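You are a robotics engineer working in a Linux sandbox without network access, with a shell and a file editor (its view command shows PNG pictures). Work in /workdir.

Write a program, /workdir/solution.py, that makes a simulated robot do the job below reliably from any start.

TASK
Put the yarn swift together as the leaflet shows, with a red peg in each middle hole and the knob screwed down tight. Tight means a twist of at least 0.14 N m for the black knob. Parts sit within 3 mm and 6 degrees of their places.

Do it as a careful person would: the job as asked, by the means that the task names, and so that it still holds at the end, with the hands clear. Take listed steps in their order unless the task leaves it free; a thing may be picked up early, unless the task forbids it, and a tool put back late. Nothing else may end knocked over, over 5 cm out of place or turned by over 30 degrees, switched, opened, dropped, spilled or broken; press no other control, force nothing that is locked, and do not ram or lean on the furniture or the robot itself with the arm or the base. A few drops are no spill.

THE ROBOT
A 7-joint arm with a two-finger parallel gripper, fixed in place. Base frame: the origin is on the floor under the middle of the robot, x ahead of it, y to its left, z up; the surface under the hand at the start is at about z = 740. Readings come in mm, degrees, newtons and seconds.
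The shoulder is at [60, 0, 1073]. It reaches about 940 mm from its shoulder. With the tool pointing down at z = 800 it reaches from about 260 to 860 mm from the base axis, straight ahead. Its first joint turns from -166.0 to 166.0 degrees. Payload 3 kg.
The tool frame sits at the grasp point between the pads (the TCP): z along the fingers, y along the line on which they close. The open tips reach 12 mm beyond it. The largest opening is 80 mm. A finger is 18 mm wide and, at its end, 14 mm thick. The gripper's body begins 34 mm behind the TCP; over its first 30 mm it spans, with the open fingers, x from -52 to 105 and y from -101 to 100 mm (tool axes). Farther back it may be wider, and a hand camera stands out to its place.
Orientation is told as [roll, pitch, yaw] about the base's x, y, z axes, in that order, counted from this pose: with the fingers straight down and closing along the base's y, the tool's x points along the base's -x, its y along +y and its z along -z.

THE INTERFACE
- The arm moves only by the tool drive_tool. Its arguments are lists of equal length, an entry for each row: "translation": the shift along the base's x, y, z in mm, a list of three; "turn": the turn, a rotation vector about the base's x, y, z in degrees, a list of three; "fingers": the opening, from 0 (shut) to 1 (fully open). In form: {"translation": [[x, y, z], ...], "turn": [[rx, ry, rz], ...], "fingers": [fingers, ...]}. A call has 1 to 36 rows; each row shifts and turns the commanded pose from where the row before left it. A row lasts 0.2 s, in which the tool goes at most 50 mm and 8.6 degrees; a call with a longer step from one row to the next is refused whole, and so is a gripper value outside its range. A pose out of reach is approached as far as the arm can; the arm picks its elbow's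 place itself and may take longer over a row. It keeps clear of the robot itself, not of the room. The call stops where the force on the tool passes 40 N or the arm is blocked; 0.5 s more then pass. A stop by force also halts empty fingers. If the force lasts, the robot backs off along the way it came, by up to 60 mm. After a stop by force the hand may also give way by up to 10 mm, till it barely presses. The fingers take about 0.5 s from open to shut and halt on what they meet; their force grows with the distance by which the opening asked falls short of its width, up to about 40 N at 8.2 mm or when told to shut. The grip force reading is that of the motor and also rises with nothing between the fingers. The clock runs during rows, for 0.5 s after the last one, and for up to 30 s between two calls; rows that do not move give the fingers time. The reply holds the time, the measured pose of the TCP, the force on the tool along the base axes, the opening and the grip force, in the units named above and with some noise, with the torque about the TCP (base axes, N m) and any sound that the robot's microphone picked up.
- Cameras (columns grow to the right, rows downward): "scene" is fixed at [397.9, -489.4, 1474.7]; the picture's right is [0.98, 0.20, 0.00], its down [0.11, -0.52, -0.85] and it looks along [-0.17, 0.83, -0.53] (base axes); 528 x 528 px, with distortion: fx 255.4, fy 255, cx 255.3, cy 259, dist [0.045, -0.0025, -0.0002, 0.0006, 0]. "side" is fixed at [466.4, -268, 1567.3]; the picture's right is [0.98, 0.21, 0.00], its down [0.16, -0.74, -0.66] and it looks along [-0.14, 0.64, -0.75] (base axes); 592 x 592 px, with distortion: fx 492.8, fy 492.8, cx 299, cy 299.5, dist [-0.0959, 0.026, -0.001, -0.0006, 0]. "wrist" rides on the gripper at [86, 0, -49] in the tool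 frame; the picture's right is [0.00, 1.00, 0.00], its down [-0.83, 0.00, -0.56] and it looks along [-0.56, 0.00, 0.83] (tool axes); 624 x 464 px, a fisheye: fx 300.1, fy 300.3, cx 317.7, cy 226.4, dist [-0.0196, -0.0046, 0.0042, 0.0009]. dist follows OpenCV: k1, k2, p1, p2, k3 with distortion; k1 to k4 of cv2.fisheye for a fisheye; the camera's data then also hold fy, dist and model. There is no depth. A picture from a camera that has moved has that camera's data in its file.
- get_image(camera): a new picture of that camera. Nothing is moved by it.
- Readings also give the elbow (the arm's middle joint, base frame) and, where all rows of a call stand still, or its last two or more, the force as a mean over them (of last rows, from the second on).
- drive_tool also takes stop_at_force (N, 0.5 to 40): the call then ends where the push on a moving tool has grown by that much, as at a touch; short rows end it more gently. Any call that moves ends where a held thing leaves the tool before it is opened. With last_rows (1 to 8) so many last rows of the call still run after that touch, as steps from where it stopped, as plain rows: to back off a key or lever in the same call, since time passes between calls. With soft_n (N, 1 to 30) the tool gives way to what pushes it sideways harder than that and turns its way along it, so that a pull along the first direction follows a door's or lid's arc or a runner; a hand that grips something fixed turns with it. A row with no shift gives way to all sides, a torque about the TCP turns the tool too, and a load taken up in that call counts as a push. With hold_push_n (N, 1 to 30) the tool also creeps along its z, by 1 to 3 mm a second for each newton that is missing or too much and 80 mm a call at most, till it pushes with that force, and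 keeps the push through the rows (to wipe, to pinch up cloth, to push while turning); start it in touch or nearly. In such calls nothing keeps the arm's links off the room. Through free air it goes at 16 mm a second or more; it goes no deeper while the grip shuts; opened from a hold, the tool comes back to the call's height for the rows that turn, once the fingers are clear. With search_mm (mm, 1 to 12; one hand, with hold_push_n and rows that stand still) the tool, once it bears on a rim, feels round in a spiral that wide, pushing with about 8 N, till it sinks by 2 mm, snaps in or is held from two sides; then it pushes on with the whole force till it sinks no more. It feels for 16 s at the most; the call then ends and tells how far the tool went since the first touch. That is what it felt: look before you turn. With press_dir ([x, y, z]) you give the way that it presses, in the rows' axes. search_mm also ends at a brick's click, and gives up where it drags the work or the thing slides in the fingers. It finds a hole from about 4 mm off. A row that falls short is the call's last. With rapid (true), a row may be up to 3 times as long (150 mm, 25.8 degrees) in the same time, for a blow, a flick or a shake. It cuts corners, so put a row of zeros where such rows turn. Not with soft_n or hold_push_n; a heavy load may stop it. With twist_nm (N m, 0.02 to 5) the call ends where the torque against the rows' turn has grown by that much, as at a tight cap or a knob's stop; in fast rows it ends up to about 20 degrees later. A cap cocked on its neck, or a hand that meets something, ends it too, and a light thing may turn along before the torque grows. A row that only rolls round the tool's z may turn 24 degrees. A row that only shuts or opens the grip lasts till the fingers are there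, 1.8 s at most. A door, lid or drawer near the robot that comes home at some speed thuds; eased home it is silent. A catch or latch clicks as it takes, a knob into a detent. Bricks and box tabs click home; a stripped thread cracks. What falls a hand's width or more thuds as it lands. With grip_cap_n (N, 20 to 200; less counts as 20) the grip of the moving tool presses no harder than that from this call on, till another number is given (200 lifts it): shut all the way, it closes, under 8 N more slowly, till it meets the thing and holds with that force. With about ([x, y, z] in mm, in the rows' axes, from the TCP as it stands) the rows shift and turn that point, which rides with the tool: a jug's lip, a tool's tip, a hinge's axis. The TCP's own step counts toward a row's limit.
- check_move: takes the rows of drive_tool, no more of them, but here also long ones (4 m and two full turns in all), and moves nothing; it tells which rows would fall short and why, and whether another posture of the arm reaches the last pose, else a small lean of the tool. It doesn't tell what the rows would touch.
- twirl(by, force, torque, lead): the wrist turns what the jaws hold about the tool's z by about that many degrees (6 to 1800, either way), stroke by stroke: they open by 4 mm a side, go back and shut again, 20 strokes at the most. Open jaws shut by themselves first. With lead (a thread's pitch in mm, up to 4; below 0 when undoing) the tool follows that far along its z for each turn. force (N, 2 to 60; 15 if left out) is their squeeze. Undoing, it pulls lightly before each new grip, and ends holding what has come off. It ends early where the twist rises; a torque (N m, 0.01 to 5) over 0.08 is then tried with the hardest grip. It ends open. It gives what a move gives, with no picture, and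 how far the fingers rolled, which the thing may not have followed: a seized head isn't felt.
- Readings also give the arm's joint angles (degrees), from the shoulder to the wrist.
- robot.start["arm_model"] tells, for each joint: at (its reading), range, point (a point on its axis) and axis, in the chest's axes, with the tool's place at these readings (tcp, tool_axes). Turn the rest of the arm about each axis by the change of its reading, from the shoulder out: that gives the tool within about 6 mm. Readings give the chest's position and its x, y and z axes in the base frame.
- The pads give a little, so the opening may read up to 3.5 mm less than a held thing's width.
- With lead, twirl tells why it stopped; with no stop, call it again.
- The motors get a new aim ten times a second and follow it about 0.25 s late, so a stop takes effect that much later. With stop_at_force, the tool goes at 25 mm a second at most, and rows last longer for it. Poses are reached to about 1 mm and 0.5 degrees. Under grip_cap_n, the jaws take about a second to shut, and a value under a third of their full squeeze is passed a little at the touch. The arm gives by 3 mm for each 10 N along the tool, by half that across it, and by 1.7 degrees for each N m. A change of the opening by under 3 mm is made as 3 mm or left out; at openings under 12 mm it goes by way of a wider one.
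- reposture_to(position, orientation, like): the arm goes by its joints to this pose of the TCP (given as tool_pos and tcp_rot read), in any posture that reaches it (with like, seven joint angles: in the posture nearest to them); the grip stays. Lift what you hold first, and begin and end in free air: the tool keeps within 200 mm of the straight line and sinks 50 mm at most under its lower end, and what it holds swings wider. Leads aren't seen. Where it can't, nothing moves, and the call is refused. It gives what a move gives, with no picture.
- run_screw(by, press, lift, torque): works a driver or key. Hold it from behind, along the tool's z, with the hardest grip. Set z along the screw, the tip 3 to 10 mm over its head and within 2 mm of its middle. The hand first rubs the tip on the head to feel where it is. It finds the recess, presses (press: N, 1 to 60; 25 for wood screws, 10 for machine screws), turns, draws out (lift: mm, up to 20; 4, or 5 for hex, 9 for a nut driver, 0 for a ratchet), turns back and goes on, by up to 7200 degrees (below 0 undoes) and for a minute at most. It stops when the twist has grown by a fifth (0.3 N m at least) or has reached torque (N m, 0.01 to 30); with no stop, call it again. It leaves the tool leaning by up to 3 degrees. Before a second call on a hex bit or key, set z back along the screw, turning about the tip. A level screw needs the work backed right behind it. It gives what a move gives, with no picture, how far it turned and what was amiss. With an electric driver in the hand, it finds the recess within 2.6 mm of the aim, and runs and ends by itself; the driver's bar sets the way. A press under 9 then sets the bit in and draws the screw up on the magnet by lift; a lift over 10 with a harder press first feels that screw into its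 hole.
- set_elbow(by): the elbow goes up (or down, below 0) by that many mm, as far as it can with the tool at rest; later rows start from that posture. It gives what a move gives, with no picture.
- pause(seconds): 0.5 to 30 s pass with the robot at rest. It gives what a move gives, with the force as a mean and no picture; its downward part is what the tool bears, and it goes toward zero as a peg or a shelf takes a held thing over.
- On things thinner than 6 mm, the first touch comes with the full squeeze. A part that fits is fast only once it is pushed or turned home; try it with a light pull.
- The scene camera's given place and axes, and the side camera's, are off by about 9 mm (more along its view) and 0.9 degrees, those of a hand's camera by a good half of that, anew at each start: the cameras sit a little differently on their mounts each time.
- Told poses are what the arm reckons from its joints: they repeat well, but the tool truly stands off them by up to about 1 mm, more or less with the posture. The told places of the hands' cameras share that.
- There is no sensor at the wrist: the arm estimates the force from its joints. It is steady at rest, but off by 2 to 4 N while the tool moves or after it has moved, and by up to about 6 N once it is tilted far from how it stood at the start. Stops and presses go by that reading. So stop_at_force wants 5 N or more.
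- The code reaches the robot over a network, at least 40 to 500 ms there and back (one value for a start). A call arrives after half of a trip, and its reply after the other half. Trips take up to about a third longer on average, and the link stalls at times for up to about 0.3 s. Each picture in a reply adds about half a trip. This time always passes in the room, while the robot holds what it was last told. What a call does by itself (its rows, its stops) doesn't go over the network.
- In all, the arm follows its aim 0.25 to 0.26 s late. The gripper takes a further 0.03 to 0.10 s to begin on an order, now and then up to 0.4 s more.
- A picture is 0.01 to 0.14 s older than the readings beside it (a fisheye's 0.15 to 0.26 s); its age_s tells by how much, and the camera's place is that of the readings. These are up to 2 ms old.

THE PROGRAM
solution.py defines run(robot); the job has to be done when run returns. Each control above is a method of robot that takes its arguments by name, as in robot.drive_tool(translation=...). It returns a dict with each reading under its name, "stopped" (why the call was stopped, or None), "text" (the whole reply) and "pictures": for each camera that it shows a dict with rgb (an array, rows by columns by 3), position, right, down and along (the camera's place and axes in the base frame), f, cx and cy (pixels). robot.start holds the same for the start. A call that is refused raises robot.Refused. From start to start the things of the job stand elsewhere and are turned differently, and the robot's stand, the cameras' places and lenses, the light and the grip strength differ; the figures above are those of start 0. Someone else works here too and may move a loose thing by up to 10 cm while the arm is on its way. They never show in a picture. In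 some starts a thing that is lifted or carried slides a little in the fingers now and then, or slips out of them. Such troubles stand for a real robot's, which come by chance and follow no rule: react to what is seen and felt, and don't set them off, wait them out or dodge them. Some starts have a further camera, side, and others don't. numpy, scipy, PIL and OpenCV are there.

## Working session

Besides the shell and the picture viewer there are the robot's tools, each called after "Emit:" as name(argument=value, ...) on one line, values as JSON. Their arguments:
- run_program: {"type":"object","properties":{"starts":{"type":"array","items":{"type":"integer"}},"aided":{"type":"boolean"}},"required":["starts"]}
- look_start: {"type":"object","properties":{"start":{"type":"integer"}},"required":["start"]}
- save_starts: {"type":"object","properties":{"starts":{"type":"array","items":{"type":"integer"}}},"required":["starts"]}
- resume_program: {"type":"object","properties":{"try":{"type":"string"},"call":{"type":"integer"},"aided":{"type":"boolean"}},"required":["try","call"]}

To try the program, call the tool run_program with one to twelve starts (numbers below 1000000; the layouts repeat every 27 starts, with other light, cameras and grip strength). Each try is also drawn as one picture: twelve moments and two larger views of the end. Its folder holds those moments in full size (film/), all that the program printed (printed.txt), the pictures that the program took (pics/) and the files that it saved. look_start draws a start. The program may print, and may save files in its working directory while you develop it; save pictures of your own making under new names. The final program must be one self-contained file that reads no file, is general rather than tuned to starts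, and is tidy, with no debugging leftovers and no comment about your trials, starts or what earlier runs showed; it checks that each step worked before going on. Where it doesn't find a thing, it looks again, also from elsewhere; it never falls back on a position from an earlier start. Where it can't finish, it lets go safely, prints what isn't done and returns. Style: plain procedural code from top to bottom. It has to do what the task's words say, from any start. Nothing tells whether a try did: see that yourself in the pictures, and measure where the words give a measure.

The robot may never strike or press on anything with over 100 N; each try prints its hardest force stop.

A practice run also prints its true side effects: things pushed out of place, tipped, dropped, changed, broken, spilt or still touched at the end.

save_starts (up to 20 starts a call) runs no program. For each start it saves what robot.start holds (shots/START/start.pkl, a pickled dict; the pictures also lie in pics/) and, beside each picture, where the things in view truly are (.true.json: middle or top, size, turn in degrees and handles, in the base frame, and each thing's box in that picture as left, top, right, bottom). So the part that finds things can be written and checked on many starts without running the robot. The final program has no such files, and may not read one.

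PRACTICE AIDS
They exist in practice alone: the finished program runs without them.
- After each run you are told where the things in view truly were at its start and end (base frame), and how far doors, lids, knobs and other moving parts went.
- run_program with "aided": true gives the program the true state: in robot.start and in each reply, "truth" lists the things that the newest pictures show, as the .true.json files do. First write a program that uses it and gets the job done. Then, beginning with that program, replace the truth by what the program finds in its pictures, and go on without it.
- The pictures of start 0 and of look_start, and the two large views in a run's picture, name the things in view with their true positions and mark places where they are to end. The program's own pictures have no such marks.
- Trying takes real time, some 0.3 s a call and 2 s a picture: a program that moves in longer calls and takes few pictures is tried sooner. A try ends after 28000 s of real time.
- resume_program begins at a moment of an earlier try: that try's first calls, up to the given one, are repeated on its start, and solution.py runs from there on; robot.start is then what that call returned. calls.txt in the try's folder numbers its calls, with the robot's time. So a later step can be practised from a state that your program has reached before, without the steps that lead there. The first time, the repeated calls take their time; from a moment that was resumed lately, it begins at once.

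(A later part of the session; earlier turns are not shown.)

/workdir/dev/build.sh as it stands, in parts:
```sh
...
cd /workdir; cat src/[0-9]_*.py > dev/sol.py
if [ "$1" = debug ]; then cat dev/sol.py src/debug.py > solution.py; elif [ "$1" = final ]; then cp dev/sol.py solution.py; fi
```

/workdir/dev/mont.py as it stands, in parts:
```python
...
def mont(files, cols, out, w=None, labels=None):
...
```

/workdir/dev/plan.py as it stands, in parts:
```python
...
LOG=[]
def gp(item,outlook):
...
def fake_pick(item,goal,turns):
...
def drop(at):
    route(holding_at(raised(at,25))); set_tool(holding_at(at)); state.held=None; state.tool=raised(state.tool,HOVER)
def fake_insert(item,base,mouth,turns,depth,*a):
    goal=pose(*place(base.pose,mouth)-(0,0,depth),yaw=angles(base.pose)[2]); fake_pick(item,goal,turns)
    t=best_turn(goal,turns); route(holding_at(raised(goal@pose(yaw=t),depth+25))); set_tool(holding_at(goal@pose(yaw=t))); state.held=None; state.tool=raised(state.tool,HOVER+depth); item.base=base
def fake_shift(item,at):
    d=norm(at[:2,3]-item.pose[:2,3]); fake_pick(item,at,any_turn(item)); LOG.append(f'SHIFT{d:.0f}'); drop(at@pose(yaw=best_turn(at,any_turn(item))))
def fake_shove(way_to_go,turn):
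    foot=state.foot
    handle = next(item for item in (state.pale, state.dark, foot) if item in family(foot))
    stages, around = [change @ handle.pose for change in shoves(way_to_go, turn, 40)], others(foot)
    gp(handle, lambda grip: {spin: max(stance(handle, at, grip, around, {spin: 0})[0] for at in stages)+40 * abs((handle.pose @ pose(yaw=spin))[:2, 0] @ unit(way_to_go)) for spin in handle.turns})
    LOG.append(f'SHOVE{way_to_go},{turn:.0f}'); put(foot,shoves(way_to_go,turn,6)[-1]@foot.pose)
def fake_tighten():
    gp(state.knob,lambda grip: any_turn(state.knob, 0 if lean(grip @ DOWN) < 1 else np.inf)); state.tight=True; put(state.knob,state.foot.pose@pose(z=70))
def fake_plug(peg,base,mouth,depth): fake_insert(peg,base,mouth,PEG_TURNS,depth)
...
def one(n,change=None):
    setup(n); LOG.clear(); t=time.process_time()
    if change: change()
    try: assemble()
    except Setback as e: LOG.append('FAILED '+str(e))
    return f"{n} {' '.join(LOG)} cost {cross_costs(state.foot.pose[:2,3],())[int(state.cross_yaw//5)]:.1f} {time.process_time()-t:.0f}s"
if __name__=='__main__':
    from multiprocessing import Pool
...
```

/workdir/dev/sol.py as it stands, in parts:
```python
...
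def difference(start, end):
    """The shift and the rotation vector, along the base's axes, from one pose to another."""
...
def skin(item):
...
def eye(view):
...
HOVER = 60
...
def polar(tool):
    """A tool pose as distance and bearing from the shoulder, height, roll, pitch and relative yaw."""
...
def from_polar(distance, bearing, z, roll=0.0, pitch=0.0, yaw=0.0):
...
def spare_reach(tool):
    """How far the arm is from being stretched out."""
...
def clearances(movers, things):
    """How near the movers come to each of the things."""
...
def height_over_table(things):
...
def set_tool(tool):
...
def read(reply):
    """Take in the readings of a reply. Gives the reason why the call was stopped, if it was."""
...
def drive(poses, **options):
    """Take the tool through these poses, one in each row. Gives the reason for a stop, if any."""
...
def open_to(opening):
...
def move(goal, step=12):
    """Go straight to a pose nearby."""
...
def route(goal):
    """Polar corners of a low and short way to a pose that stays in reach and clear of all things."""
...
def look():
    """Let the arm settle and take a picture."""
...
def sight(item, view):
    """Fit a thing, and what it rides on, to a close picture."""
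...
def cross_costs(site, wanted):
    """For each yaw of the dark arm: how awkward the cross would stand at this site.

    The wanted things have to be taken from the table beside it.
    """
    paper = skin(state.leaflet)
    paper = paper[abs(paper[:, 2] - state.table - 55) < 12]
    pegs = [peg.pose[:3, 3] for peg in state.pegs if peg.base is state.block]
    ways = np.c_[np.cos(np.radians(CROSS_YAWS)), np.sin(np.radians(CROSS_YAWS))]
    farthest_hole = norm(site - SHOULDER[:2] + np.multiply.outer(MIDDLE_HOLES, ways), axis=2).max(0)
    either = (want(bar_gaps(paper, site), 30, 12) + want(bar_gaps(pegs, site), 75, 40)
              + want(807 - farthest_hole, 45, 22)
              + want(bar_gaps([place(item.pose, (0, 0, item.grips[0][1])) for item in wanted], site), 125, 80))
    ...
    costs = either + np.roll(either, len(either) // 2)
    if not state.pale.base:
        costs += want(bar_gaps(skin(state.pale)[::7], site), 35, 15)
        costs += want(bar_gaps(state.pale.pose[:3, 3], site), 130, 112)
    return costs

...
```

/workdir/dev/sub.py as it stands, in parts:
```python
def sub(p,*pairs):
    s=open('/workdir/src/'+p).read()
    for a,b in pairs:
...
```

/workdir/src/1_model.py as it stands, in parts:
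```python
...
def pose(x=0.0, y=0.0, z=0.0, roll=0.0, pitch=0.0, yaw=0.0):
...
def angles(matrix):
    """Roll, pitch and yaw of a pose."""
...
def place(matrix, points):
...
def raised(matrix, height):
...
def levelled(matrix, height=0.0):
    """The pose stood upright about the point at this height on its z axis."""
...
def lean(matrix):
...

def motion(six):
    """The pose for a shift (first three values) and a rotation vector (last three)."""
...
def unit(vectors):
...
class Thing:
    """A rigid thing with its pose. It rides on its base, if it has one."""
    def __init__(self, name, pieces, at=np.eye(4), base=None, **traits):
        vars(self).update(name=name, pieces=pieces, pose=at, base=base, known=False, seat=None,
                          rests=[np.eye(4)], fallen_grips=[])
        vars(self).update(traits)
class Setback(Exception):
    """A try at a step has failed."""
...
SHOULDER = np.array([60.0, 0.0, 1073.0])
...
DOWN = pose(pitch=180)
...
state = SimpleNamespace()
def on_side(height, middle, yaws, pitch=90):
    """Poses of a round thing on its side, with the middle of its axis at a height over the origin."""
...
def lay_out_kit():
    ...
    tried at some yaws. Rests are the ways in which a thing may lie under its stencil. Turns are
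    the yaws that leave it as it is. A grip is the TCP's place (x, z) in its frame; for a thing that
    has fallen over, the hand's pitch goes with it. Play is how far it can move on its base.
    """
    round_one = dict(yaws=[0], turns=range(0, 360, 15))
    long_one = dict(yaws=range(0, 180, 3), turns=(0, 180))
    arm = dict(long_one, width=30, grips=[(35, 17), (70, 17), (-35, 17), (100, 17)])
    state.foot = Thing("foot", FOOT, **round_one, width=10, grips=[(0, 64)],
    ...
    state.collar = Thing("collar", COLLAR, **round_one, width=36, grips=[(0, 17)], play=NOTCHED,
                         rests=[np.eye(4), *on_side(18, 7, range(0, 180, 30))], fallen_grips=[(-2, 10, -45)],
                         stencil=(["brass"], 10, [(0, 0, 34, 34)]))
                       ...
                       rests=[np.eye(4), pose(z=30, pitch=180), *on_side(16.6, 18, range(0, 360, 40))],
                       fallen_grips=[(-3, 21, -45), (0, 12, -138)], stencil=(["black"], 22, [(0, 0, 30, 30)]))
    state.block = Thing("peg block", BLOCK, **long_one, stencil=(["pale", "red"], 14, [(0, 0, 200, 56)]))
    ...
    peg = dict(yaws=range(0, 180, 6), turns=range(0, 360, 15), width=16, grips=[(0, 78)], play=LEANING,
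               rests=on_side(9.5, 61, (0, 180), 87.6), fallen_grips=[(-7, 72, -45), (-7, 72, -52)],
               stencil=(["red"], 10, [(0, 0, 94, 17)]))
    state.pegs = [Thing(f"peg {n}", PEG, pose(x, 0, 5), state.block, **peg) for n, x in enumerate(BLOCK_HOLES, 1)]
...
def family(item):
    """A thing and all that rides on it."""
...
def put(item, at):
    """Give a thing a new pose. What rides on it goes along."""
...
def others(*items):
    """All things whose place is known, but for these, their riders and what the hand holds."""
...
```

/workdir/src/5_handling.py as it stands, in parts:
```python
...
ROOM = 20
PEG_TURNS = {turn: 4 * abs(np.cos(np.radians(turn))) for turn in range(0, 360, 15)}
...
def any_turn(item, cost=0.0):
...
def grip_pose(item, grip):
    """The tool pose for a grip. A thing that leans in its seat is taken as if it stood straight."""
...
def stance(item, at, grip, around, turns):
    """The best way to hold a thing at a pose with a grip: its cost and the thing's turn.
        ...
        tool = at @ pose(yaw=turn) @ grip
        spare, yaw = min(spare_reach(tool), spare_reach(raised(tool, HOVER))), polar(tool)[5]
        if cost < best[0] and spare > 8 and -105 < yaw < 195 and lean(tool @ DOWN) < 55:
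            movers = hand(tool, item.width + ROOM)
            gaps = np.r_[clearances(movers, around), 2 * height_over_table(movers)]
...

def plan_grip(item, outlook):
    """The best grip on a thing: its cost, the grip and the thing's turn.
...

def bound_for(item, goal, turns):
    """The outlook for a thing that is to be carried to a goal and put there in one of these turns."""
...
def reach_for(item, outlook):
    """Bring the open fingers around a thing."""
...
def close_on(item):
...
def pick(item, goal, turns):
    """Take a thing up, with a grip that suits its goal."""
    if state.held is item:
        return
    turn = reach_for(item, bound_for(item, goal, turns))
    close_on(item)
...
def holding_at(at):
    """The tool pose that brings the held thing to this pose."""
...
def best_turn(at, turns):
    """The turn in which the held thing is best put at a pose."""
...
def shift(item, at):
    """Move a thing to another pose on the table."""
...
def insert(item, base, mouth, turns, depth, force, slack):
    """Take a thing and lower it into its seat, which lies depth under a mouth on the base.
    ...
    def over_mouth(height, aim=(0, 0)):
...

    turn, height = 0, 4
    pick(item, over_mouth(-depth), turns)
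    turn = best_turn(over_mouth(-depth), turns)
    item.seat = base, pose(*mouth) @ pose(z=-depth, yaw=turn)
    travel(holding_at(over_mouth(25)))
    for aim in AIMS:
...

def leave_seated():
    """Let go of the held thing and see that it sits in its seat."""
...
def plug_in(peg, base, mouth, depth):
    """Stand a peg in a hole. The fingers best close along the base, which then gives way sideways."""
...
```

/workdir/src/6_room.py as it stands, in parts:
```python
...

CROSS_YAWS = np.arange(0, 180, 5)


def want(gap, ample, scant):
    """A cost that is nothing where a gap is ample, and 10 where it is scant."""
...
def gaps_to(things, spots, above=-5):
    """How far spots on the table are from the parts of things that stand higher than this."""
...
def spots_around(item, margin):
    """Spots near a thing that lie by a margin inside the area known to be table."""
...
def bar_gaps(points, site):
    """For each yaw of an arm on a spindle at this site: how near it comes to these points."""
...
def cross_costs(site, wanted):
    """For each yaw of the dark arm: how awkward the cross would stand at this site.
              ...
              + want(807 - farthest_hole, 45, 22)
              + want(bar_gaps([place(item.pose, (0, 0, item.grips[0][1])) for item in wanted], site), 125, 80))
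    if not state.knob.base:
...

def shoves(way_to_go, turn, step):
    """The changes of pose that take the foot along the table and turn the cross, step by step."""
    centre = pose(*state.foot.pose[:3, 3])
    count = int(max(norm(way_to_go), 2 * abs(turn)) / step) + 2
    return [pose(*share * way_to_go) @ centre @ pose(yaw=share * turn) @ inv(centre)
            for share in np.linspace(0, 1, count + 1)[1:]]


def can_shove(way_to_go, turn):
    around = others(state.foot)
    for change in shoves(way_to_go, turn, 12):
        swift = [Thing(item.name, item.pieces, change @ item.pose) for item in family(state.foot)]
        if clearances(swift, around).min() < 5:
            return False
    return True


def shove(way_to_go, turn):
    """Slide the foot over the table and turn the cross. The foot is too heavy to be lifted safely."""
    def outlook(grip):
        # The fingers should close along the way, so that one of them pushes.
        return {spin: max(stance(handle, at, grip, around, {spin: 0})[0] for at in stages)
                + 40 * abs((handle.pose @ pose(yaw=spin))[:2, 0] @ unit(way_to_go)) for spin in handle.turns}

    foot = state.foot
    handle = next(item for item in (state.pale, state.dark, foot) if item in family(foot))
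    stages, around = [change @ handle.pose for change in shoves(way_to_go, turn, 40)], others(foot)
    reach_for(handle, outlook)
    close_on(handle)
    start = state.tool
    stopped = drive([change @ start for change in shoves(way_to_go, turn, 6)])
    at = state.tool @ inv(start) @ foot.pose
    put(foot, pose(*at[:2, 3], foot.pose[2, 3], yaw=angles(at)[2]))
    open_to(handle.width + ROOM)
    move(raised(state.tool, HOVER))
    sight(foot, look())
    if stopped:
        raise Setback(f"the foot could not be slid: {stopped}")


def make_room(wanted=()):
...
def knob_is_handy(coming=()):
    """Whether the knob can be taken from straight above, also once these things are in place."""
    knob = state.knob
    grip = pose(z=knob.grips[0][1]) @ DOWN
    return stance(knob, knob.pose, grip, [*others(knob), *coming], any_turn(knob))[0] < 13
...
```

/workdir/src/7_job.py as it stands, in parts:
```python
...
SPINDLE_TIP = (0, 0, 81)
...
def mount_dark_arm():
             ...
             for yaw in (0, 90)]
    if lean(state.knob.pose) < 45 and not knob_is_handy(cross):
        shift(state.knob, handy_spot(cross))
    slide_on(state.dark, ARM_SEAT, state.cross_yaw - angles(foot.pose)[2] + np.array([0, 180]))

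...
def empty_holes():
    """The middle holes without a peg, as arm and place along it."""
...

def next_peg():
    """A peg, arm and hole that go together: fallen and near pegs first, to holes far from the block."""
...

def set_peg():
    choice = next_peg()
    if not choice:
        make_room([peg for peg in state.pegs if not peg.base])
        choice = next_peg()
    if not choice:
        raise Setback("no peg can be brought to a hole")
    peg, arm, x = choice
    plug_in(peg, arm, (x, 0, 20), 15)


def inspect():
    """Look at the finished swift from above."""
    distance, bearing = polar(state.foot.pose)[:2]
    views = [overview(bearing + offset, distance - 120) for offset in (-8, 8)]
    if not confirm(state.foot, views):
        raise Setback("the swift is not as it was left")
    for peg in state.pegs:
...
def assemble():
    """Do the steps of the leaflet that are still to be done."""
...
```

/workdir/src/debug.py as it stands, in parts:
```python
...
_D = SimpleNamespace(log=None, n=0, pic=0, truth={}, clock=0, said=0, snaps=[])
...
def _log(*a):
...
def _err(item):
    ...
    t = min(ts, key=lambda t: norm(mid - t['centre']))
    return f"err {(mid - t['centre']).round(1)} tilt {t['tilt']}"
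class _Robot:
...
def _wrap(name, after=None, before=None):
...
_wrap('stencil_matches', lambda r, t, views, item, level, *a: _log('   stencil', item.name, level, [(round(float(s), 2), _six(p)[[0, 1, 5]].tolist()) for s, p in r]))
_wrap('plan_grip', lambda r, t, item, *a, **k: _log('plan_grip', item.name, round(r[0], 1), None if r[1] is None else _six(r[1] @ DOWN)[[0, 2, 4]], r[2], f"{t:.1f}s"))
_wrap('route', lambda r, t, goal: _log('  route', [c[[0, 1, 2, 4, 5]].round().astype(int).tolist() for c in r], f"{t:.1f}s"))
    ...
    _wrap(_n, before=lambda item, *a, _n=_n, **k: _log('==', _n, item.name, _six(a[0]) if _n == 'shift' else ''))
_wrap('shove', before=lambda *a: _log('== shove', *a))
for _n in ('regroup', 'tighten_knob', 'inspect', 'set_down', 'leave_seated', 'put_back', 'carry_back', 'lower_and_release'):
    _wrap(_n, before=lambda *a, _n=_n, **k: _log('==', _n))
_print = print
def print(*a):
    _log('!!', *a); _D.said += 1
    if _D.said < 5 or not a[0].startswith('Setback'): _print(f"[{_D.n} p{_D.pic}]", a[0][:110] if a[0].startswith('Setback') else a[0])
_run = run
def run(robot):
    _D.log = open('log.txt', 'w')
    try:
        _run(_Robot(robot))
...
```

```bash
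cd /workdir && cp -r src src_v2 && python3 - <<'E'
def sub(f,a,b):
    s=open(f).read(); assert s.count(a)==1,(f,a,s.count(a)); open(f,'w').write(s.replace(a,b))
def between(f,a,b,new):
    s=open(f).read(); i=s.index(a); j=s.index(b,i) if b else len(s); open(f,'w').write(s[:i]+new+s[j:])
M='src/1_model.py'
sub(M,"rests=[np.eye(4)], fallen_grips=[])","rests=[np.eye(4)], steepest=135)")
sub(M,"""    the yaws that leave it as it is. A grip is the TCP's place (x, z) in its frame; for a thing that
    has fallen over, the hand's pitch goes with it. Play is how far it can move on its base.
""","""    the yaws that leave it as it is. A grip is the TCP's place (x, z) in its frame, and its waist is
    where it is taken when it has fallen over. Play is how far it can move on its base.
""")
sub(M,"on_side(18, 7, range(0, 180, 30))], fallen_grips=[(-2, 10, -45)],","on_side(18, 7, range(0, 180, 30))], waist=7, steepest=45,")
sub(M,"fallen_grips=[(-3, 21, -45), (0, 12, -138)], stencil","waist=21, stencil")
sub(M,"87.6), fallen_grips=[(-7, 72, -45), (-7, 72, -52)],\n               stencil=","87.6), waist=72, stencil=")
sub(M,"width=30, grips=[(35, 17), (70, 17), (-35, 17), (100, 17)])","width=30, waist=10, grips=[(35, 17), (70, 17), (-35, 17), (100, 17)])")
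sub(M,"def motion(six):",'''def heading(matrix):
    """The bearing toward which a pose's z axis leans."""
    return np.degrees(np.arctan2(matrix[1, 2], matrix[0, 2]))


def motion(six):''')
H='src/5_handling.py'
sub(H,"""        spare, yaw = min(spare_reach(tool), spare_reach(raised(tool, HOVER))), polar(tool)[5]
        if cost < best[0] and spare > 8 and -105 < yaw < 195 and lean(tool @ DOWN) < 55:
""","""        if cost >= best[0] or lean(tool @ DOWN) > 55:
            continue
        spare, (distance, *_, yaw) = min(spare_reach(tool), spare_reach(raised(tool, HOVER))), polar(tool)
        low, high = (60, 150) if lean(tool @ DOWN) > 35 and distance < 520 else (-105, 195)
        if spare > 8 and low < yaw < high:
""")
between(H,"def plan_grip(","def bound_for",'''def has_fallen(item):
    return lean(item.pose) > 30 and len(item.turns) > 2


def grips_on(item):
    """The tool poses, in a thing's own frame, in which it can be taken, each with a cost."""
    if not has_fallen(item):
        return [(3 * rank + (8 + abs(pitch) / 2 if pitch else 0), pose(x, 0, z, pitch=pitch) @ DOWN)
                for pitch in PITCHES for rank, (x, z) in enumerate(item.grips)]
    x, y, z = place(item.pose, (0, 0, item.waist))
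    waist = inv(item.pose) @ pose(x, y, max(z, state.table + 17.5), yaw=heading(item.pose))
    return [(pitch / 5, waist @ pose(pitch=pitch, yaw=yaw) @ DOWN) for pitch in (0, 20, 40, 50) for yaw in (0, 180)]


def plan_grip(item, outlook):
    """The best grip on a thing: its cost, the grip and the thing's turn.

    outlook gives, for a grip, the cost of what is to follow for each turn.
    """
    around, best = family(item) + others(item), (np.inf, None, None)
    for cost, grip in grips_on(item):
        if cost < best[0]:
            more, turn = stance(item, grip_pose(item, grip) @ inv(grip), grip, around, outlook(grip))
            if cost + more < best[0]:
                best = cost + more, grip, turn
    return best


''')
sub(H,"""    turn, height = 0, 4
    pick(item, over_mouth(-depth), turns)
""","""    turn, height = 0, 4
    if not (state.held or item.base):
        make_handy(item, lambda grip: bound_for(item, over_mouth(-depth), turns)(grip))
    pick(item, over_mouth(-depth), turns)
""")
sub(H,'''    if state.held is item:
        return
    turn''','''    if state.held is item:
        return
    turn''')
R='src/6_room.py'
between(R,"def shoves(",None,'''def shoves(way_to_go, turn, step):
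    """The changes of pose that take the foot along the table or turn the cross, step by step."""
    centre = pose(*state.foot.pose[:3, 3])
    count = int(max(norm(way_to_go), 2 * abs(turn)) / step) + 2
    return [pose(*share * way_to_go) @ centre @ pose(yaw=share * turn) @ inv(centre)
            for share in np.linspace(0, 1, count + 1)[1:]]


def can_shove(way_to_go, turn):
    """Whether the swift would keep clear of all things, or at least get no nearer to those it touches."""
    swift, around = family(state.foot), others(state.foot)
    least = np.minimum(clearances(swift, around) - 2, 5)
    return all((clearances([Thing(item.name, item.pieces, change @ item.pose) for item in swift], around)
                > least).all() for change in shoves(way_to_go, turn, 12))


def handle_for(way_to_go, turn):
    """What best to take hold of for a shove, and the outlook for that. None if nothing will do."""
    def outlook(item):
        stages = [change @ item.pose for change in shoves(way_to_go, turn, 40)]
        # The fingers should close along the way, so that one of them pushes.
        return lambda grip: {spin: max(stance(item, at, grip, around, {spin: 0})[0] for at in stages)
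                             + 40 * abs((item.pose @ pose(yaw=spin))[:2, 0] @ unit(way_to_go))
                             for spin in item.turns}

    around, arms = others(state.foot), [arm for arm in (state.dark, state.pale) if arm.base]
    handles = arms if turn else [state.knob] if state.tight else arms or [state.foot]
    cost, item = min(((plan_grip(item, outlook(item))[0], item) for item in handles), key=lambda option: option[0])
    return (item, outlook(item)) if cost < np.inf else None


def shove(way_to_go, turn, handle, outlook):
    """Slide the foot over the table, as it is too heavy to be lifted safely, or turn the cross."""
    foot = state.foot
    reach_for(handle, outlook)
    close_on(handle)
    start = state.tool
    stopped = drive([change @ start for change in shoves(way_to_go, turn, 6)])
    at = state.tool @ inv(start) @ foot.pose
    put(foot, pose(*at[:2, 3], foot.pose[2, 3], yaw=angles(at)[2]))
    open_to(handle.width + ROOM)
    move(raised(state.tool, HOVER))
    sight(foot, look())
    if stopped:
        raise Setback(f"the swift could not be moved: {stopped}")


def make_room(wanted=()):
    """Choose where and how the cross is to lie, and slide or turn the swift if that is worth it."""
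    foot, here = state.foot, state.foot.pose[:2, 3]
    turns = ((CROSS_YAWS - angles(state.dark.pose)[2] + 90) % 180 - 90) * bool(state.dark.base)
    turns[abs(turns) <= 2.5] = 0
    costs = cross_costs(here, wanted) + np.where(turns, 6 + abs(turns) / 15, 0)
    options = [(cost, 0 * here, index) for index, cost in enumerate(costs)]
    staying = costs[turns == 0].min()

    spots, around = spots_around(foot, 45), others(foot)
    small = [item for item in (state.collar, state.knob) if not item.base]
    costs = (10 + norm(spots - here, axis=1) / 25 + want(gaps_to(around, spots) - 70, 28, 16)
             + sum(want(gaps_to([item], spots) - 70, 40, 20) for item in small))
    gaps = gaps_to(around, np.linspace(here + 0 * spots, spots, 12))
    passable = gaps[1:].min(0) > np.minimum(76, gaps[0] - 2)
    for cost, site in zip(costs[passable], spots[passable]):
        if cost < staying:
            by_yaw = cost + cross_costs(site, wanted) + np.where(turns, np.inf, 0)
            options.append((by_yaw.min(), site - here, by_yaw.argmin()))

    for _, way_to_go, index in sorted(options, key=lambda option: option[0]):
        state.cross_yaw = CROSS_YAWS[index]
        if not (way_to_go.any() or turns[index]):
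            return
        handle = can_shove(way_to_go, turns[index]) and handle_for(way_to_go, turns[index])
        if handle:
            shove(way_to_go, turns[index], *handle)
            return


def is_handy(item, coming=()):
    """Whether a thing can well be lifted from straight above, also once these things are in place."""
    around = [*others(item), *coming]
    return (clearances([Thing(item.name, item.pieces, raised(item.pose, 45))], around).min() > 15
            and any(stance(item, item.pose, grip, around, any_turn(item))[0] < 16
                    for cost, grip in grips_on(item) if not cost))


def handy_spot(item, coming=()):
    """A pose on the table, near a small thing, with room for the hand all round."""
    around, spots, more = [*others(item), *coming], spots_around(item, 5), 50 * has_fallen(item)
    distance = norm(spots - SHOULDER[:2], axis=1)
    costs = (norm(spots - item.pose[:2, 3], axis=1) / 60 + want(800 - distance, 90 + more, 30)
             + want(gaps_to(around, spots), 60 + more, 40) + want(gaps_to(around, spots, 40), 135 + more, 80))
    return pose(*spots[costs.argmin()], state.table)


def lying(item, spot, yaw, pitch):
    """The pose in which a round thing touches the table at a spot, leaning so far toward a bearing."""
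    at = spot @ pose(pitch=pitch, yaw=yaw) @ pose(z=-item.waist)
    return raised(at, -height_over_table([Thing(item.name, item.pieces, at)]))


def make_handy(item, outlook):
    """Get the swift out of a thing's way, and lay the thing anew if it cannot be used as it lies."""
    def cost_from(at):
        before, item.pose = item.pose, at
        cost = plan_grip(item, outlook)[0]
        item.pose = before
        return cost

    if state.dark.base and not is_handy(item):
        make_room([item])
    direct = cost_from(item.pose)
    if direct < AWKWARD or len(item.turns) == 2:
        return
    spot, pitch = handy_spot(item), lean(item.pose) * has_fallen(item)
    # A thing that has turned over too far is set down past its tipping point and drops to its next side.
    set_at, ends_at = (pitch - 60, pitch - 90) if pitch > item.steepest else (pitch, pitch)
    yaws = range(0, 360, 30) if pitch else [0]
    cost, yaw = min((plan_grip(item, bound_for(item, lying(item, spot, yaw, set_at), any_turn(item)))[0] / 2
                     + min(cost_from(lying(item, spot, yaw, ends_at)), 200), yaw) for yaw in yaws)
    if cost < direct:
        shift(item, lying(item, spot, yaw, set_at))
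''')
sub(R,"CROSS_YAWS = np.arange(0, 180, 5)\n","CROSS_YAWS = np.arange(0, 180, 5)\nAWKWARD = 60\n")
sub(R,"want(bar_gaps([place(item.pose, (0, 0, item.grips[0][1])) for item in wanted], site), 125, 80))","want(bar_gaps([place(item.pose, (0, 0, item.waist)) for item in wanted], site), 125, 80))")
J='src/7_job.py'
sub(J,"""    if lean(state.knob.pose) < 45 and not knob_is_handy(cross):
        shift(state.knob, handy_spot(cross))
""","""    if not (has_fallen(knob) or is_handy(knob, cross)):
        shift(knob, handy_spot(knob, cross))
""")
sub(J,"""    foot = state.foot
    make_room()
    cross""","""    foot, knob = state.foot, state.knob
    make_room()
    cross""")
between(J,"    knob = state.knob\n    if not knob_is_handy():","    leave_seated()","    insert(state.knob, state.foot, SPINDLE_TIP, any_turn(state.knob), 3.5, 6, 2)\n")
between(J,"def next_peg():","def inspect",'''def set_peg():
    """Put one more peg in: fallen and near pegs first, and into holes far from the block first."""
    def feasible(peg, arm, x):
        return plan_grip(peg, bound_for(peg, levelled(arm.pose @ pose(x, 0, 5)), PEG_TURNS))[0] < np.inf

    holes = sorted(empty_holes(), key=lambda spot: -norm(place(spot[0].pose, (spot[1], 0, 0)) - state.block.pose[:3, 3]))
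    pegs = sorted((peg for peg in state.pegs if peg.base in (None, state.block)),
                  key=lambda peg: (bool(peg.base), norm(peg.pose[:3, 3] - state.foot.pose[:3, 3])))
    choices = [(peg, arm, x) for peg in pegs for arm, x in holes]
    choice = next((choice for choice in choices if feasible(*choice)), None)
    if not choice:
        make_room([peg for peg in pegs if not peg.base])
    peg, arm, x = choice or choices[0]
    plug_in(peg, arm, (x, 0, 20), 15)


''')
sub('src/debug.py',"_wrap('shove', before=lambda *a: _log('== shove', *a))","_wrap('shove', before=lambda *a: _log('== shove', *a[:2], a[2].name))")
sub('src/debug.py',"lambda r, t, item, *a, **k: _log('plan_grip',","lambda r, t, item, *a, **k: r[1] is None or _log('plan_grip',")
P='dev/plan.py'
between(P,"def fake_shove","def fake_tighten",'''def fake_shove(way_to_go,turn,handle,outlook):
    g,t=gp(handle,outlook); route(raised(grip_pose(handle,pose(yaw=t)@g),HOVER))
    LOG.append(f'SHOVE{way_to_go},{turn:.0f}'); put(state.foot,shoves(way_to_go,turn,6)[-1]@state.foot.pose)
''')
between(P,"def fake_insert","def fake_shove",'''def fake_insert(item,base,mouth,turns,depth,*a):
    G=lambda: pose(*place(base.pose,mouth)-(0,0,depth),yaw=angles(base.pose)[2])
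    if not item.base: make_handy(item,lambda grip: bound_for(item,G(),turns)(grip))
    goal=G(); fake_pick(item,goal,turns)
    t=best_turn(goal,turns); end=holding_at(goal@pose(yaw=t))
    if HOOK and HOOK[0](item,state.tool,end): return
    route(raised(end,depth+25)); set_tool(end); state.held=None; state.tool=raised(state.tool,HOVER+depth); item.base=base
HOOK=[]
def fake_shift(item,at):
    d=norm(at[:2,3]-item.pose[:2,3]); L=lean(item.pose); fake_pick(item,at,any_turn(item)); LOG.append(f'SHIFT{d:.0f}'); drop(at@pose(yaw=best_turn(at,any_turn(item))))
    if abs(lean(at)-L)>30:
        item.pose=lying(item,pose(*place(at,(0,0,item.waist))[:2],740),heading(at),L-90); LOG.append('TOPPLED'); raise Setback('again')
''')
between(P,"    try: assemble()","    return f","""    for k in range(5):
        try: assemble(); break
        except Setback as e:
            if str(e)!='again': LOG.append('SETBACK '+str(e))
            state.held=None; state.tool=from_polar(510,75,1150)
    else: LOG.append('FAILED')
""")
E
dev/py dev/plan.py | sed 's/peg /p/g'
```

```text
0 colla:12 knob:6 SHIFT76 dark :8 pale :10 knob:6 knob:4 p1:11 p2:13 p3:11 p4:8 cost 6.0 3s
1 foot:6 SHOVE[-45. -90.],0 colla:13 dark :8 pale :10 knob:5 knob:4 p1:12 p2:16 p3:26/p-10 p4:30/p-30 cost 0.0 5s
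2 foot:8 SHOVE[-60. -30.],0 colla:12 dark :9 pale :10 knob:6 knob:4 p1:11 p2:13 p3:11 p4:8 cost 0.0 3s
3 foot:4 SHOVE[-15. -60.],0 colla:12 knob:5 SHIFT335 dark :8 pale :10 knob:6 knob:4 p1:12 p2:15 p3:14 p4:16 cost 0.0 4s
4 colla:12 dark :8 pale :10 knob:10 knob:4 p1:11 p2:12 p3:11 p4:8 cost 0.0 3s
5 foot:9 SHOVE[-195.  -45.],0 colla:13 dark :14 pale :10 knob:6 knob:4 p1:14 p2:19 p3:25/p-10 p4:24/p-10 cost 0.0 6s
6 colla:12 knob:4 SHIFT114 dark :10 pale :10 knob:5 knob:4 p1:12 p2:11 p3:13 p4:7 cost 5.3 4s
7 foot:8 SHOVE[-105.  -15.],0 colla:13 knob:41/p42 SHIFT162 dark :8 pale :10 knob:6 knob:4 p1:13 p2:11 p3:12 p4:6 cost 0.0 4s
8 colla:13 dark :9 pale :10 knob:6 knob:4 p1:13 p2:11 p3:12 p4:9 cost 0.0 4s
9 foot:4 SHOVE[-30. -30.],0 colla:13 dark :8 pale :10 knob:6 knob:4 p1:11 p2:14 p3:24/p-10 p4:30/p-30 cost 0.0 5s
10 foot:6 SHOVE[-45. -15.],0 colla:12 dark :10 pale :10 knob:6 knob:4 p1:11 p2:14 p3:20 p4:26/p-20 cost 0.0 4s
11 foot:7 SHOVE[ -60. -105.],0 colla:14 dark :9 pale :10 knob:6 knob:4 p1:12 p2:17 p3:27/p-20 p4:31/p-30 cost 0.2 5s
12 foot:8 SHOVE[-15. -60.],0 colla:12 dark :8 pale :10 knob:10 knob:4 p1:12 p2:12 p3:14 p4:8 cost 0.2 4s
13 foot:3 SHOVE[-45. -45.],0 colla:12 dark :9 pale :11 knob:6 knob:4 p1:11 p2:12 p3:13 p4:23/p-10 cost 0.0 4s
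14 colla:13 dark :7 pale :10 knob:8 knob:4 p1:11 p2:12 p3:11 p4:7 cost 0.0 4s
15 colla:12 dark :9 pale :9 knob:10 knob:4 p1:11 p2:12 p3:11 p4:7 cost 0.0 3s
16 foot:6 SHOVE[-75. -15.],0 colla:12 dark :8 pale :11 knob:8 knob:4 p1:12 p2:11 p3:12 p4:8 cost 0.0 3s
17 colla:12 dark :7 pale :10 knob:7 knob:4 p1:11 p2:12 p3:11 p4:6 cost 0.0 3s
18 foot:36/p10 SHOVE[ -90. -105.],0 colla:31/p-10 dark :8 dark :42 SHOVE[-120.   60.],0 pale :13 pale :29 SHOVE[ 90. -60.],0 knob:11 knob:4 p1:11 p2:13 p3:11 p4:8 cost 0.0 9s
19 colla:13 dark :8 pale :10 knob:5 knob:4 p1:12 p2:11 p3:12 p4:7 cost 0.0 3s
20 foot:7 SHOVE[-30. -45.],0 colla:13 dark :32/p10 pale :18 knob:6 knob:4 p1:13 p2:12 p3:16 p4:24/p-10 cost 0.0 4s
21 foot:8 SHOVE[-60. -45.],0 colla:13 knob:44/p42 SHIFT162 dark :8 dark :35 SHOVE[-15. -15.],0 pale :11 knob:6 knob:4 p1:11 p2:13 p3:12 p4:10 cost 0.1 4s
22 foot:8 SHOVE[-150.  -30.],0 colla:13 dark :9 pale :11 knob:6 knob:4 p1:12 p2:17 p3:25/p-10 p4:27/p-20 cost 0.0 5s
23 colla:13 dark :10 pale :9 knob:8 knob:4 p1:11 p2:11 p3:11 p4:7 cost 0.0 3s
24 foot:7 SHOVE[-105.  -45.],0 colla:13 dark :8 pale :10 knob:6 knob:4 p1:11 p2:14 p3:14 p4:23/p-10 cost 0.0 4s
25 foot:5 SHOVE[-60. -30.],0 colla:14 dark :8 pale :12 knob:8 knob:4 p1:11 p2:13 p3:11 p4:9 cost 0.1 3s
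26 foot:8 SHOVE[-75. -30.],0 colla:13 dark :8 pale :11 knob:6 knob:4 p1:12 p2:10 p3:12 p4:6 cost 0.1 3s
```

```bash
cd /workdir && cat > dev/ed.py <<'E'
def sub(f,a,b):
    s=open(f).read(); assert s.count(a)==1,(f,a,s.count(a)); open(f,'w').write(s.replace(a,b))
def between(f,a,b,new):
    s=open(f).read(); i=s.index(a); j=s.index(b,i) if b else len(s); open(f,'w').write(s[:i]+new+s[j:])
M,V,O,F,H,R,J,D=['/workdir/src/'+n+'.py' for n in '1_model 2_vision 3_motion 4_finding 5_handling 6_room 7_job debug'.split()]
E
cat > dev/mc.py <<'E'
"""Monte Carlo: drop one thing on its way, and plan the recovery"""
import sys; from plan import *; import plan
def trial(a):
    n,kind,seed=a; rng=np.random.default_rng(seed*1000+n); nth=[rng.integers(4) if kind=='peg' else 0]
    def hook(item,start,end):
        if not item.name.startswith(kind): return False
        if nth[0]: nth[0]-=1; return False
        HOOK.clear(); state.held=None
        for _ in range(100):
            s=rng.uniform(0.1,1); xy=start[:2,3]*(1-s)+end[:2,3]*s+rng.normal(0,45,2)
            pitch={'peg':87.6,'knob':rng.choice([0,90,90,180]),'collar':rng.choice([0,90])}[kind]
            item.pose=lying(item,pose(*xy,740),rng.uniform(0,360),pitch)
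            if clearances([item],others(item)).min()>0.5 and clearances(others(item),[item]).min()>0.5: break
        LOG.clear(); LOG.append(f'{item.name} L{pitch:.0f} at{inv(levelled(state.foot.pose))[:2,:2]@(xy-state.foot.pose[:2,3])} r{polar(item.pose)[0]:.0f} |'); raise Setback('again')
    HOOK[:]=[hook]
    return f'{seed}/'+one(n)
if __name__=='__main__':
    from multiprocessing import Pool
    jobs=[(n,sys.argv[1],s) for s in range(int(sys.argv[2]),int(sys.argv[3])) for n in ([int(x) for x in sys.argv[4:]] or range(27))]
    for l in Pool().imap(trial,jobs): print(l.replace('peg ','p'),flush=True)
E
dev/py - <<'E'
from ed import *
sub(R,"""    if not state.pale.base:
        costs +=""","""    if not state.dark.base or state.pale in wanted:
        costs +=""")
sub(R,"""            and any(stance(item, item.pose, grip, around, any_turn(item))[0] < 16
                    for cost, grip in grips_on(item) if not cost))""","""            and any(stance(item, item.pose, grip, around, any_turn(item, cost))[0] < 16 for cost, grip in grips_on(item)))""")
E
dev/py dev/plan.py 18 20 21 0 3 6| sed 's/peg /p/g'; dev/py dev/mc.py peg 0 2 > view/mc_peg.txt; grep -c . view/mc_peg.txt; grep "SETBACK\|FAILED" view/mc_peg.txt | cut -c1-230; grep -c SHOVE view/mc_peg.txt;  grep -c SHIFT view/mc_peg.txt
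```

```text
18 foot:36/p10 SHOVE[ -90. -105.],0 colla:31/p-10 dark :8 pale :13 knob:11 knob:4 p1:14 p2:11 p3:14 p4:7 cost 8.5 7s
20 foot:7 SHOVE[-30. -45.],0 colla:13 dark :32/p10 pale :18 knob:6 knob:4 p1:13 p2:12 p3:16 p4:24/p-10 cost 0.0 4s
21 foot:8 SHOVE[-60. -45.],0 colla:13 knob:44/p42 SHIFT162 dark :8 dark :35 SHOVE[-15. -15.],0 pale :11 knob:6 knob:4 p1:11 p2:13 p3:12 p4:10 cost 0.1 4s
0 colla:12 knob:6 SHIFT76 dark :8 pale :10 knob:6 knob:4 p1:11 p2:13 p3:11 p4:8 cost 6.0 4s
3 foot:4 SHOVE[-15. -60.],0 colla:12 knob:5 SHIFT335 dark :8 pale :10 knob:6 knob:4 p1:12 p2:15 p3:14 p4:16 cost 0.0 4s
6 colla:12 knob:4 SHIFT114 dark :10 pale :10 knob:5 knob:4 p1:12 p2:11 p3:13 p4:7 cost 5.3 4s
54
0/6 p2 L88 at[-157.7   31.8] r492 | p3:11 p4:9 SETBACK no grip p2 SETBACK no grip p2 SETBACK no grip p2 SETBACK no grip p2 FAILED cost 5.3 16s
0/10 p4 L88 at[ 22.9 222.4] r815 | knob:7 SHOVE[-105.   15.],0 SETBACK no grip p4 SETBACK no grip p4 SETBACK no grip p4 SETBACK no grip p4 FAILED cost 0.0 12s
0/16 p3 L88 at[231.3 -20.3] r706 | p4:8 pale :29/p10 SHOVE[0. 0.],15 SETBACK no grip p3 SETBACK no grip p3 SETBACK no grip p3 SETBACK no grip p3 FAILED cost 0.0 11s
0/17 p3 L88 at[-265.8  200. ] r624 | p4:7 SETBACK no grip p3 SETBACK no grip p3 SETBACK no grip p3 SETBACK no grip p3 FAILED cost 0.0 11s
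1/6 p3 L88 at[  79.3 -174.1] r807 | p4:9 knob:7 SHOVE[-135.  -15.],0 SETBACK no grip p3 SETBACK no grip p3 SETBACK no grip p3 SETBACK no grip p3 FAILED cost 0.0 11s
1/10 p3 L88 at[192.3  99.3] r657 | p4:26/p-20 SETBACK no grip p3 SETBACK no grip p3 SETBACK no grip p3 SETBACK no grip p3 FAILED cost 0.0 11s
1/12 p3 L88 at[-120.9 -100.3] r751 | p4:10 SETBACK no grip p3 SETBACK no grip p3 SETBACK no grip p3 SETBACK no grip p3 FAILED cost 0.2 11s
1/15 p3 L88 at[-159.2  -47.2] r537 | p4:7 SETBACK no grip p3 SETBACK no grip p3 SETBACK no grip p3 SETBACK no grip p3 FAILED cost 0.0 10s
1/16 p3 L88 at[230.3 -17.2] r844 | p4:8 pale :29/p10 SHOVE[0. 0.],15 SETBACK no grip p3 SETBACK no grip p3 SETBACK no grip p3 SETBACK no grip p3 FAILED cost 0.0 11s
1/22 p4 L88 at[-12.5 226.2] r851 | knob:12 SHOVE[-105.    0.],0 SETBACK no grip p4 SETBACK no grip p4 SETBACK no grip p4 SETBACK no grip p4 FAILED cost 0.0 11s
36
39
```

```bash
cd /workdir && cat > dev/top.py <<'E'
import sys; from mc import *
def draw(label=''):
    im=np.full((330,420,3),255,np.uint8); c=state.foot.pose[:2,3]
    P=lambda p:np.c_[210+(p[:,0]-c[0])/2.2,140-(p[:,1]-c[1])/2.2].round().astype(np.int32)
    col={'teal':(140,140,0),'dark':(30,50,90),'pale':(90,180,230),'red':(0,0,220),'tenon':(0,160,0),'black':(0,0,0),'paper':(210,210,210),'brass':(0,170,200)}
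    cv2.polylines(im,[P(state.ground.points[state.ground.vertices])],True,(200,200,255))
    a=np.radians(np.arange(-30,120,2))
    for r in (520,800): cv2.polylines(im,[P(SHOULDER[:2]+r*np.c_[np.cos(a),np.sin(a)])],False,(255,200,200))
    for it in sorted(state.things,key=lambda t:skin(t)[:,2].max() if t is not state.foot else 0):
        for pc in it.pieces:
            if pc.colour in col and (it is not state.leaflet or pc.colour=='paper'): cv2.fillConvexPoly(im,cv2.convexHull(P(place(it.pose,pc.hull.points))),col[pc.colour])
    cv2.putText(im,label,(4,16),0,0.5,(0,0,0)); return im
def job(a):
    s,n=map(int,a.split('/')); trial((n,sys.argv[1],s)); return draw(a)
if __name__=='__main__':
    from multiprocessing import Pool; from mont import mont
    mont(Pool().map(job,sys.argv[2:]),3,'view/top.png')
E
dev/py dev/top.py peg 0/6 0/10 0/16 0/17 1/6 1/10 1/12 1/15 1/22
```

```text
(no output)
```

View /workdir/view/top.png

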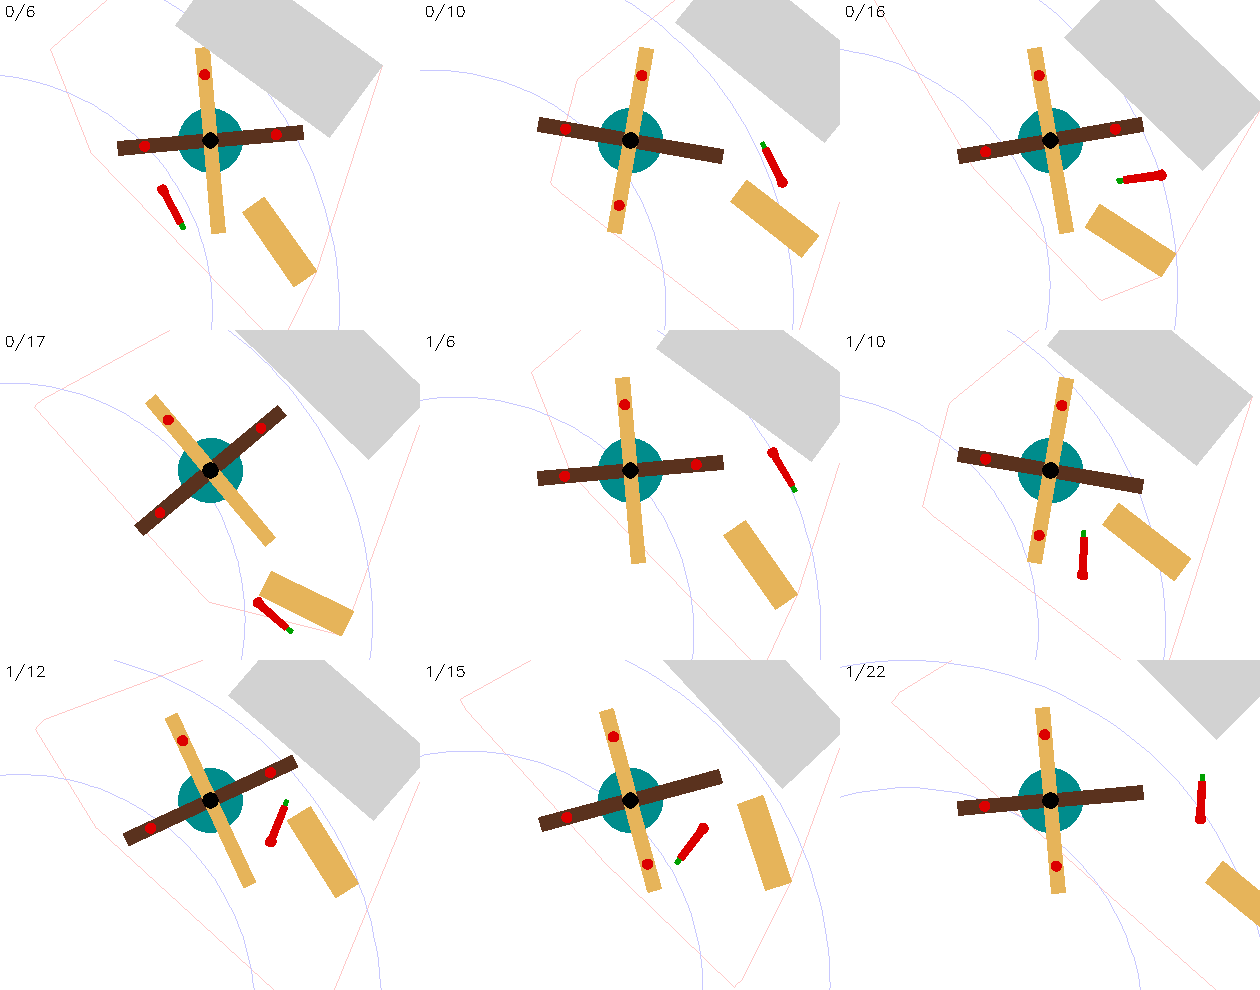

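```bash
cd /workdir && dev/py - <<'E'
from ed import *
sub(R,"for item in wanted], site), 125, 80))","for item in wanted], site), 150, 120))")
sub(D,"_print = print\n",'''_DROPS = []
_drive = drive
def drive(poses, **options):
    it = state.held
    name = it and (it.name if not it.name.startswith('peg') else 'peg')
    if it and name in _D.drops and 8 < len(poses) < 37 and not options and it.seat:
        if name == 'peg' and _D.rng.random() < 0.4 and len(empty_holes()) > 1: return _drive(poses, **options)
        _D.drops.remove(name)
        k = int(len(poses) * _D.rng.uniform(0.2, 0.9)); poses = poses[:k + 4]
        steps = [difference(a, b) for a, b in zip([state.tool, *poses], poses)]
        _log('== DROP', it.name, k, len(poses))
        state.robot.drive_tool(translation=[s.tolist() for s, _ in steps], turn=[t.tolist() for _, t in steps], fingers=[0 if i < k else (it.width + 14) / 80 for i in range(len(steps))])
        state.robot.pause(seconds=1); rep = state.robot.pause(seconds=0.5); rep['finger_gap'] = 0
        read(rep)
    return _drive(poses, **options)
_print = print
''')
sub(D,"    _D.log = open('log.txt', 'w')\n","    _D.log = open('log.txt', 'w'); _D.drops = list(_DROPS); _D.rng = np.random.default_rng(int(np.sum(robot.start['pictures']['wrist']['rgb'][::7, ::7])) if 'wrist' in robot.start.get('pictures', {}) else 0)\n")
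sub(D,"if _D.said < 5 or","if _D.said < 9 or")
E
cat > dev/build.sh <<'E'
#!/bin/bash
cd /workdir; cat src/[0-9]_*.py > dev/sol.py
if [ "$1" = debug ]; then cat dev/sol.py src/debug.py | sed "s/^_DROPS = \[\]/_DROPS = [$2]/" > solution.py; elif [ "$1" = final ]; then cp dev/sol.py solution.py; fi
E
dev/build.sh debug "'knob','peg'"; python3 -c "import solution"; dev/py dev/mc.py peg 0 2 6 10 12 15 16 | grep FAILED | cut -c1-130;  dev/py dev/mc.py knob 0 2 > view/mc_knob.txt;  grep "SETBACK\|FAILED" view/mc_knob.txt | cut -c1-190
```

```text
0/10 p4 L88 at[ 22.9 222.4] r815 | knob:12 SHOVE[-135.    0.],0 SETBACK no grip p4 SETBACK no grip p4 SETBACK no grip p4 SETBACK n
1/6 p3 L88 at[  79.3 -174.1] r807 | p4:9 knob:11 SHOVE[-165.    0.],0 SETBACK no grip p3 SETBACK no grip p3 SETBACK no grip p3 SET
0/23 knob L0 at[61.5 70.2] r640 | dark :28 SHOVE[  15. -210.],0 knob:5 knob:4 p1:11 p2:11 SETBACK there is no free way p2:7 SETBACK there is no free way p2:7 p3:11 SETBACK there is no free w
1/11 knob L90 at[-34.4 -78.9] r590 | dark :33 SHOVE[ 60. -75.],0 SETBACK no grip knob pale :7 SHOVE[0. 0.],15 knob:28/p-90 SHIFT77 knob:22/p-50 knob:5 p1:13 p2:15 p3:26/p-20 p4:32/p-30 cost 
```

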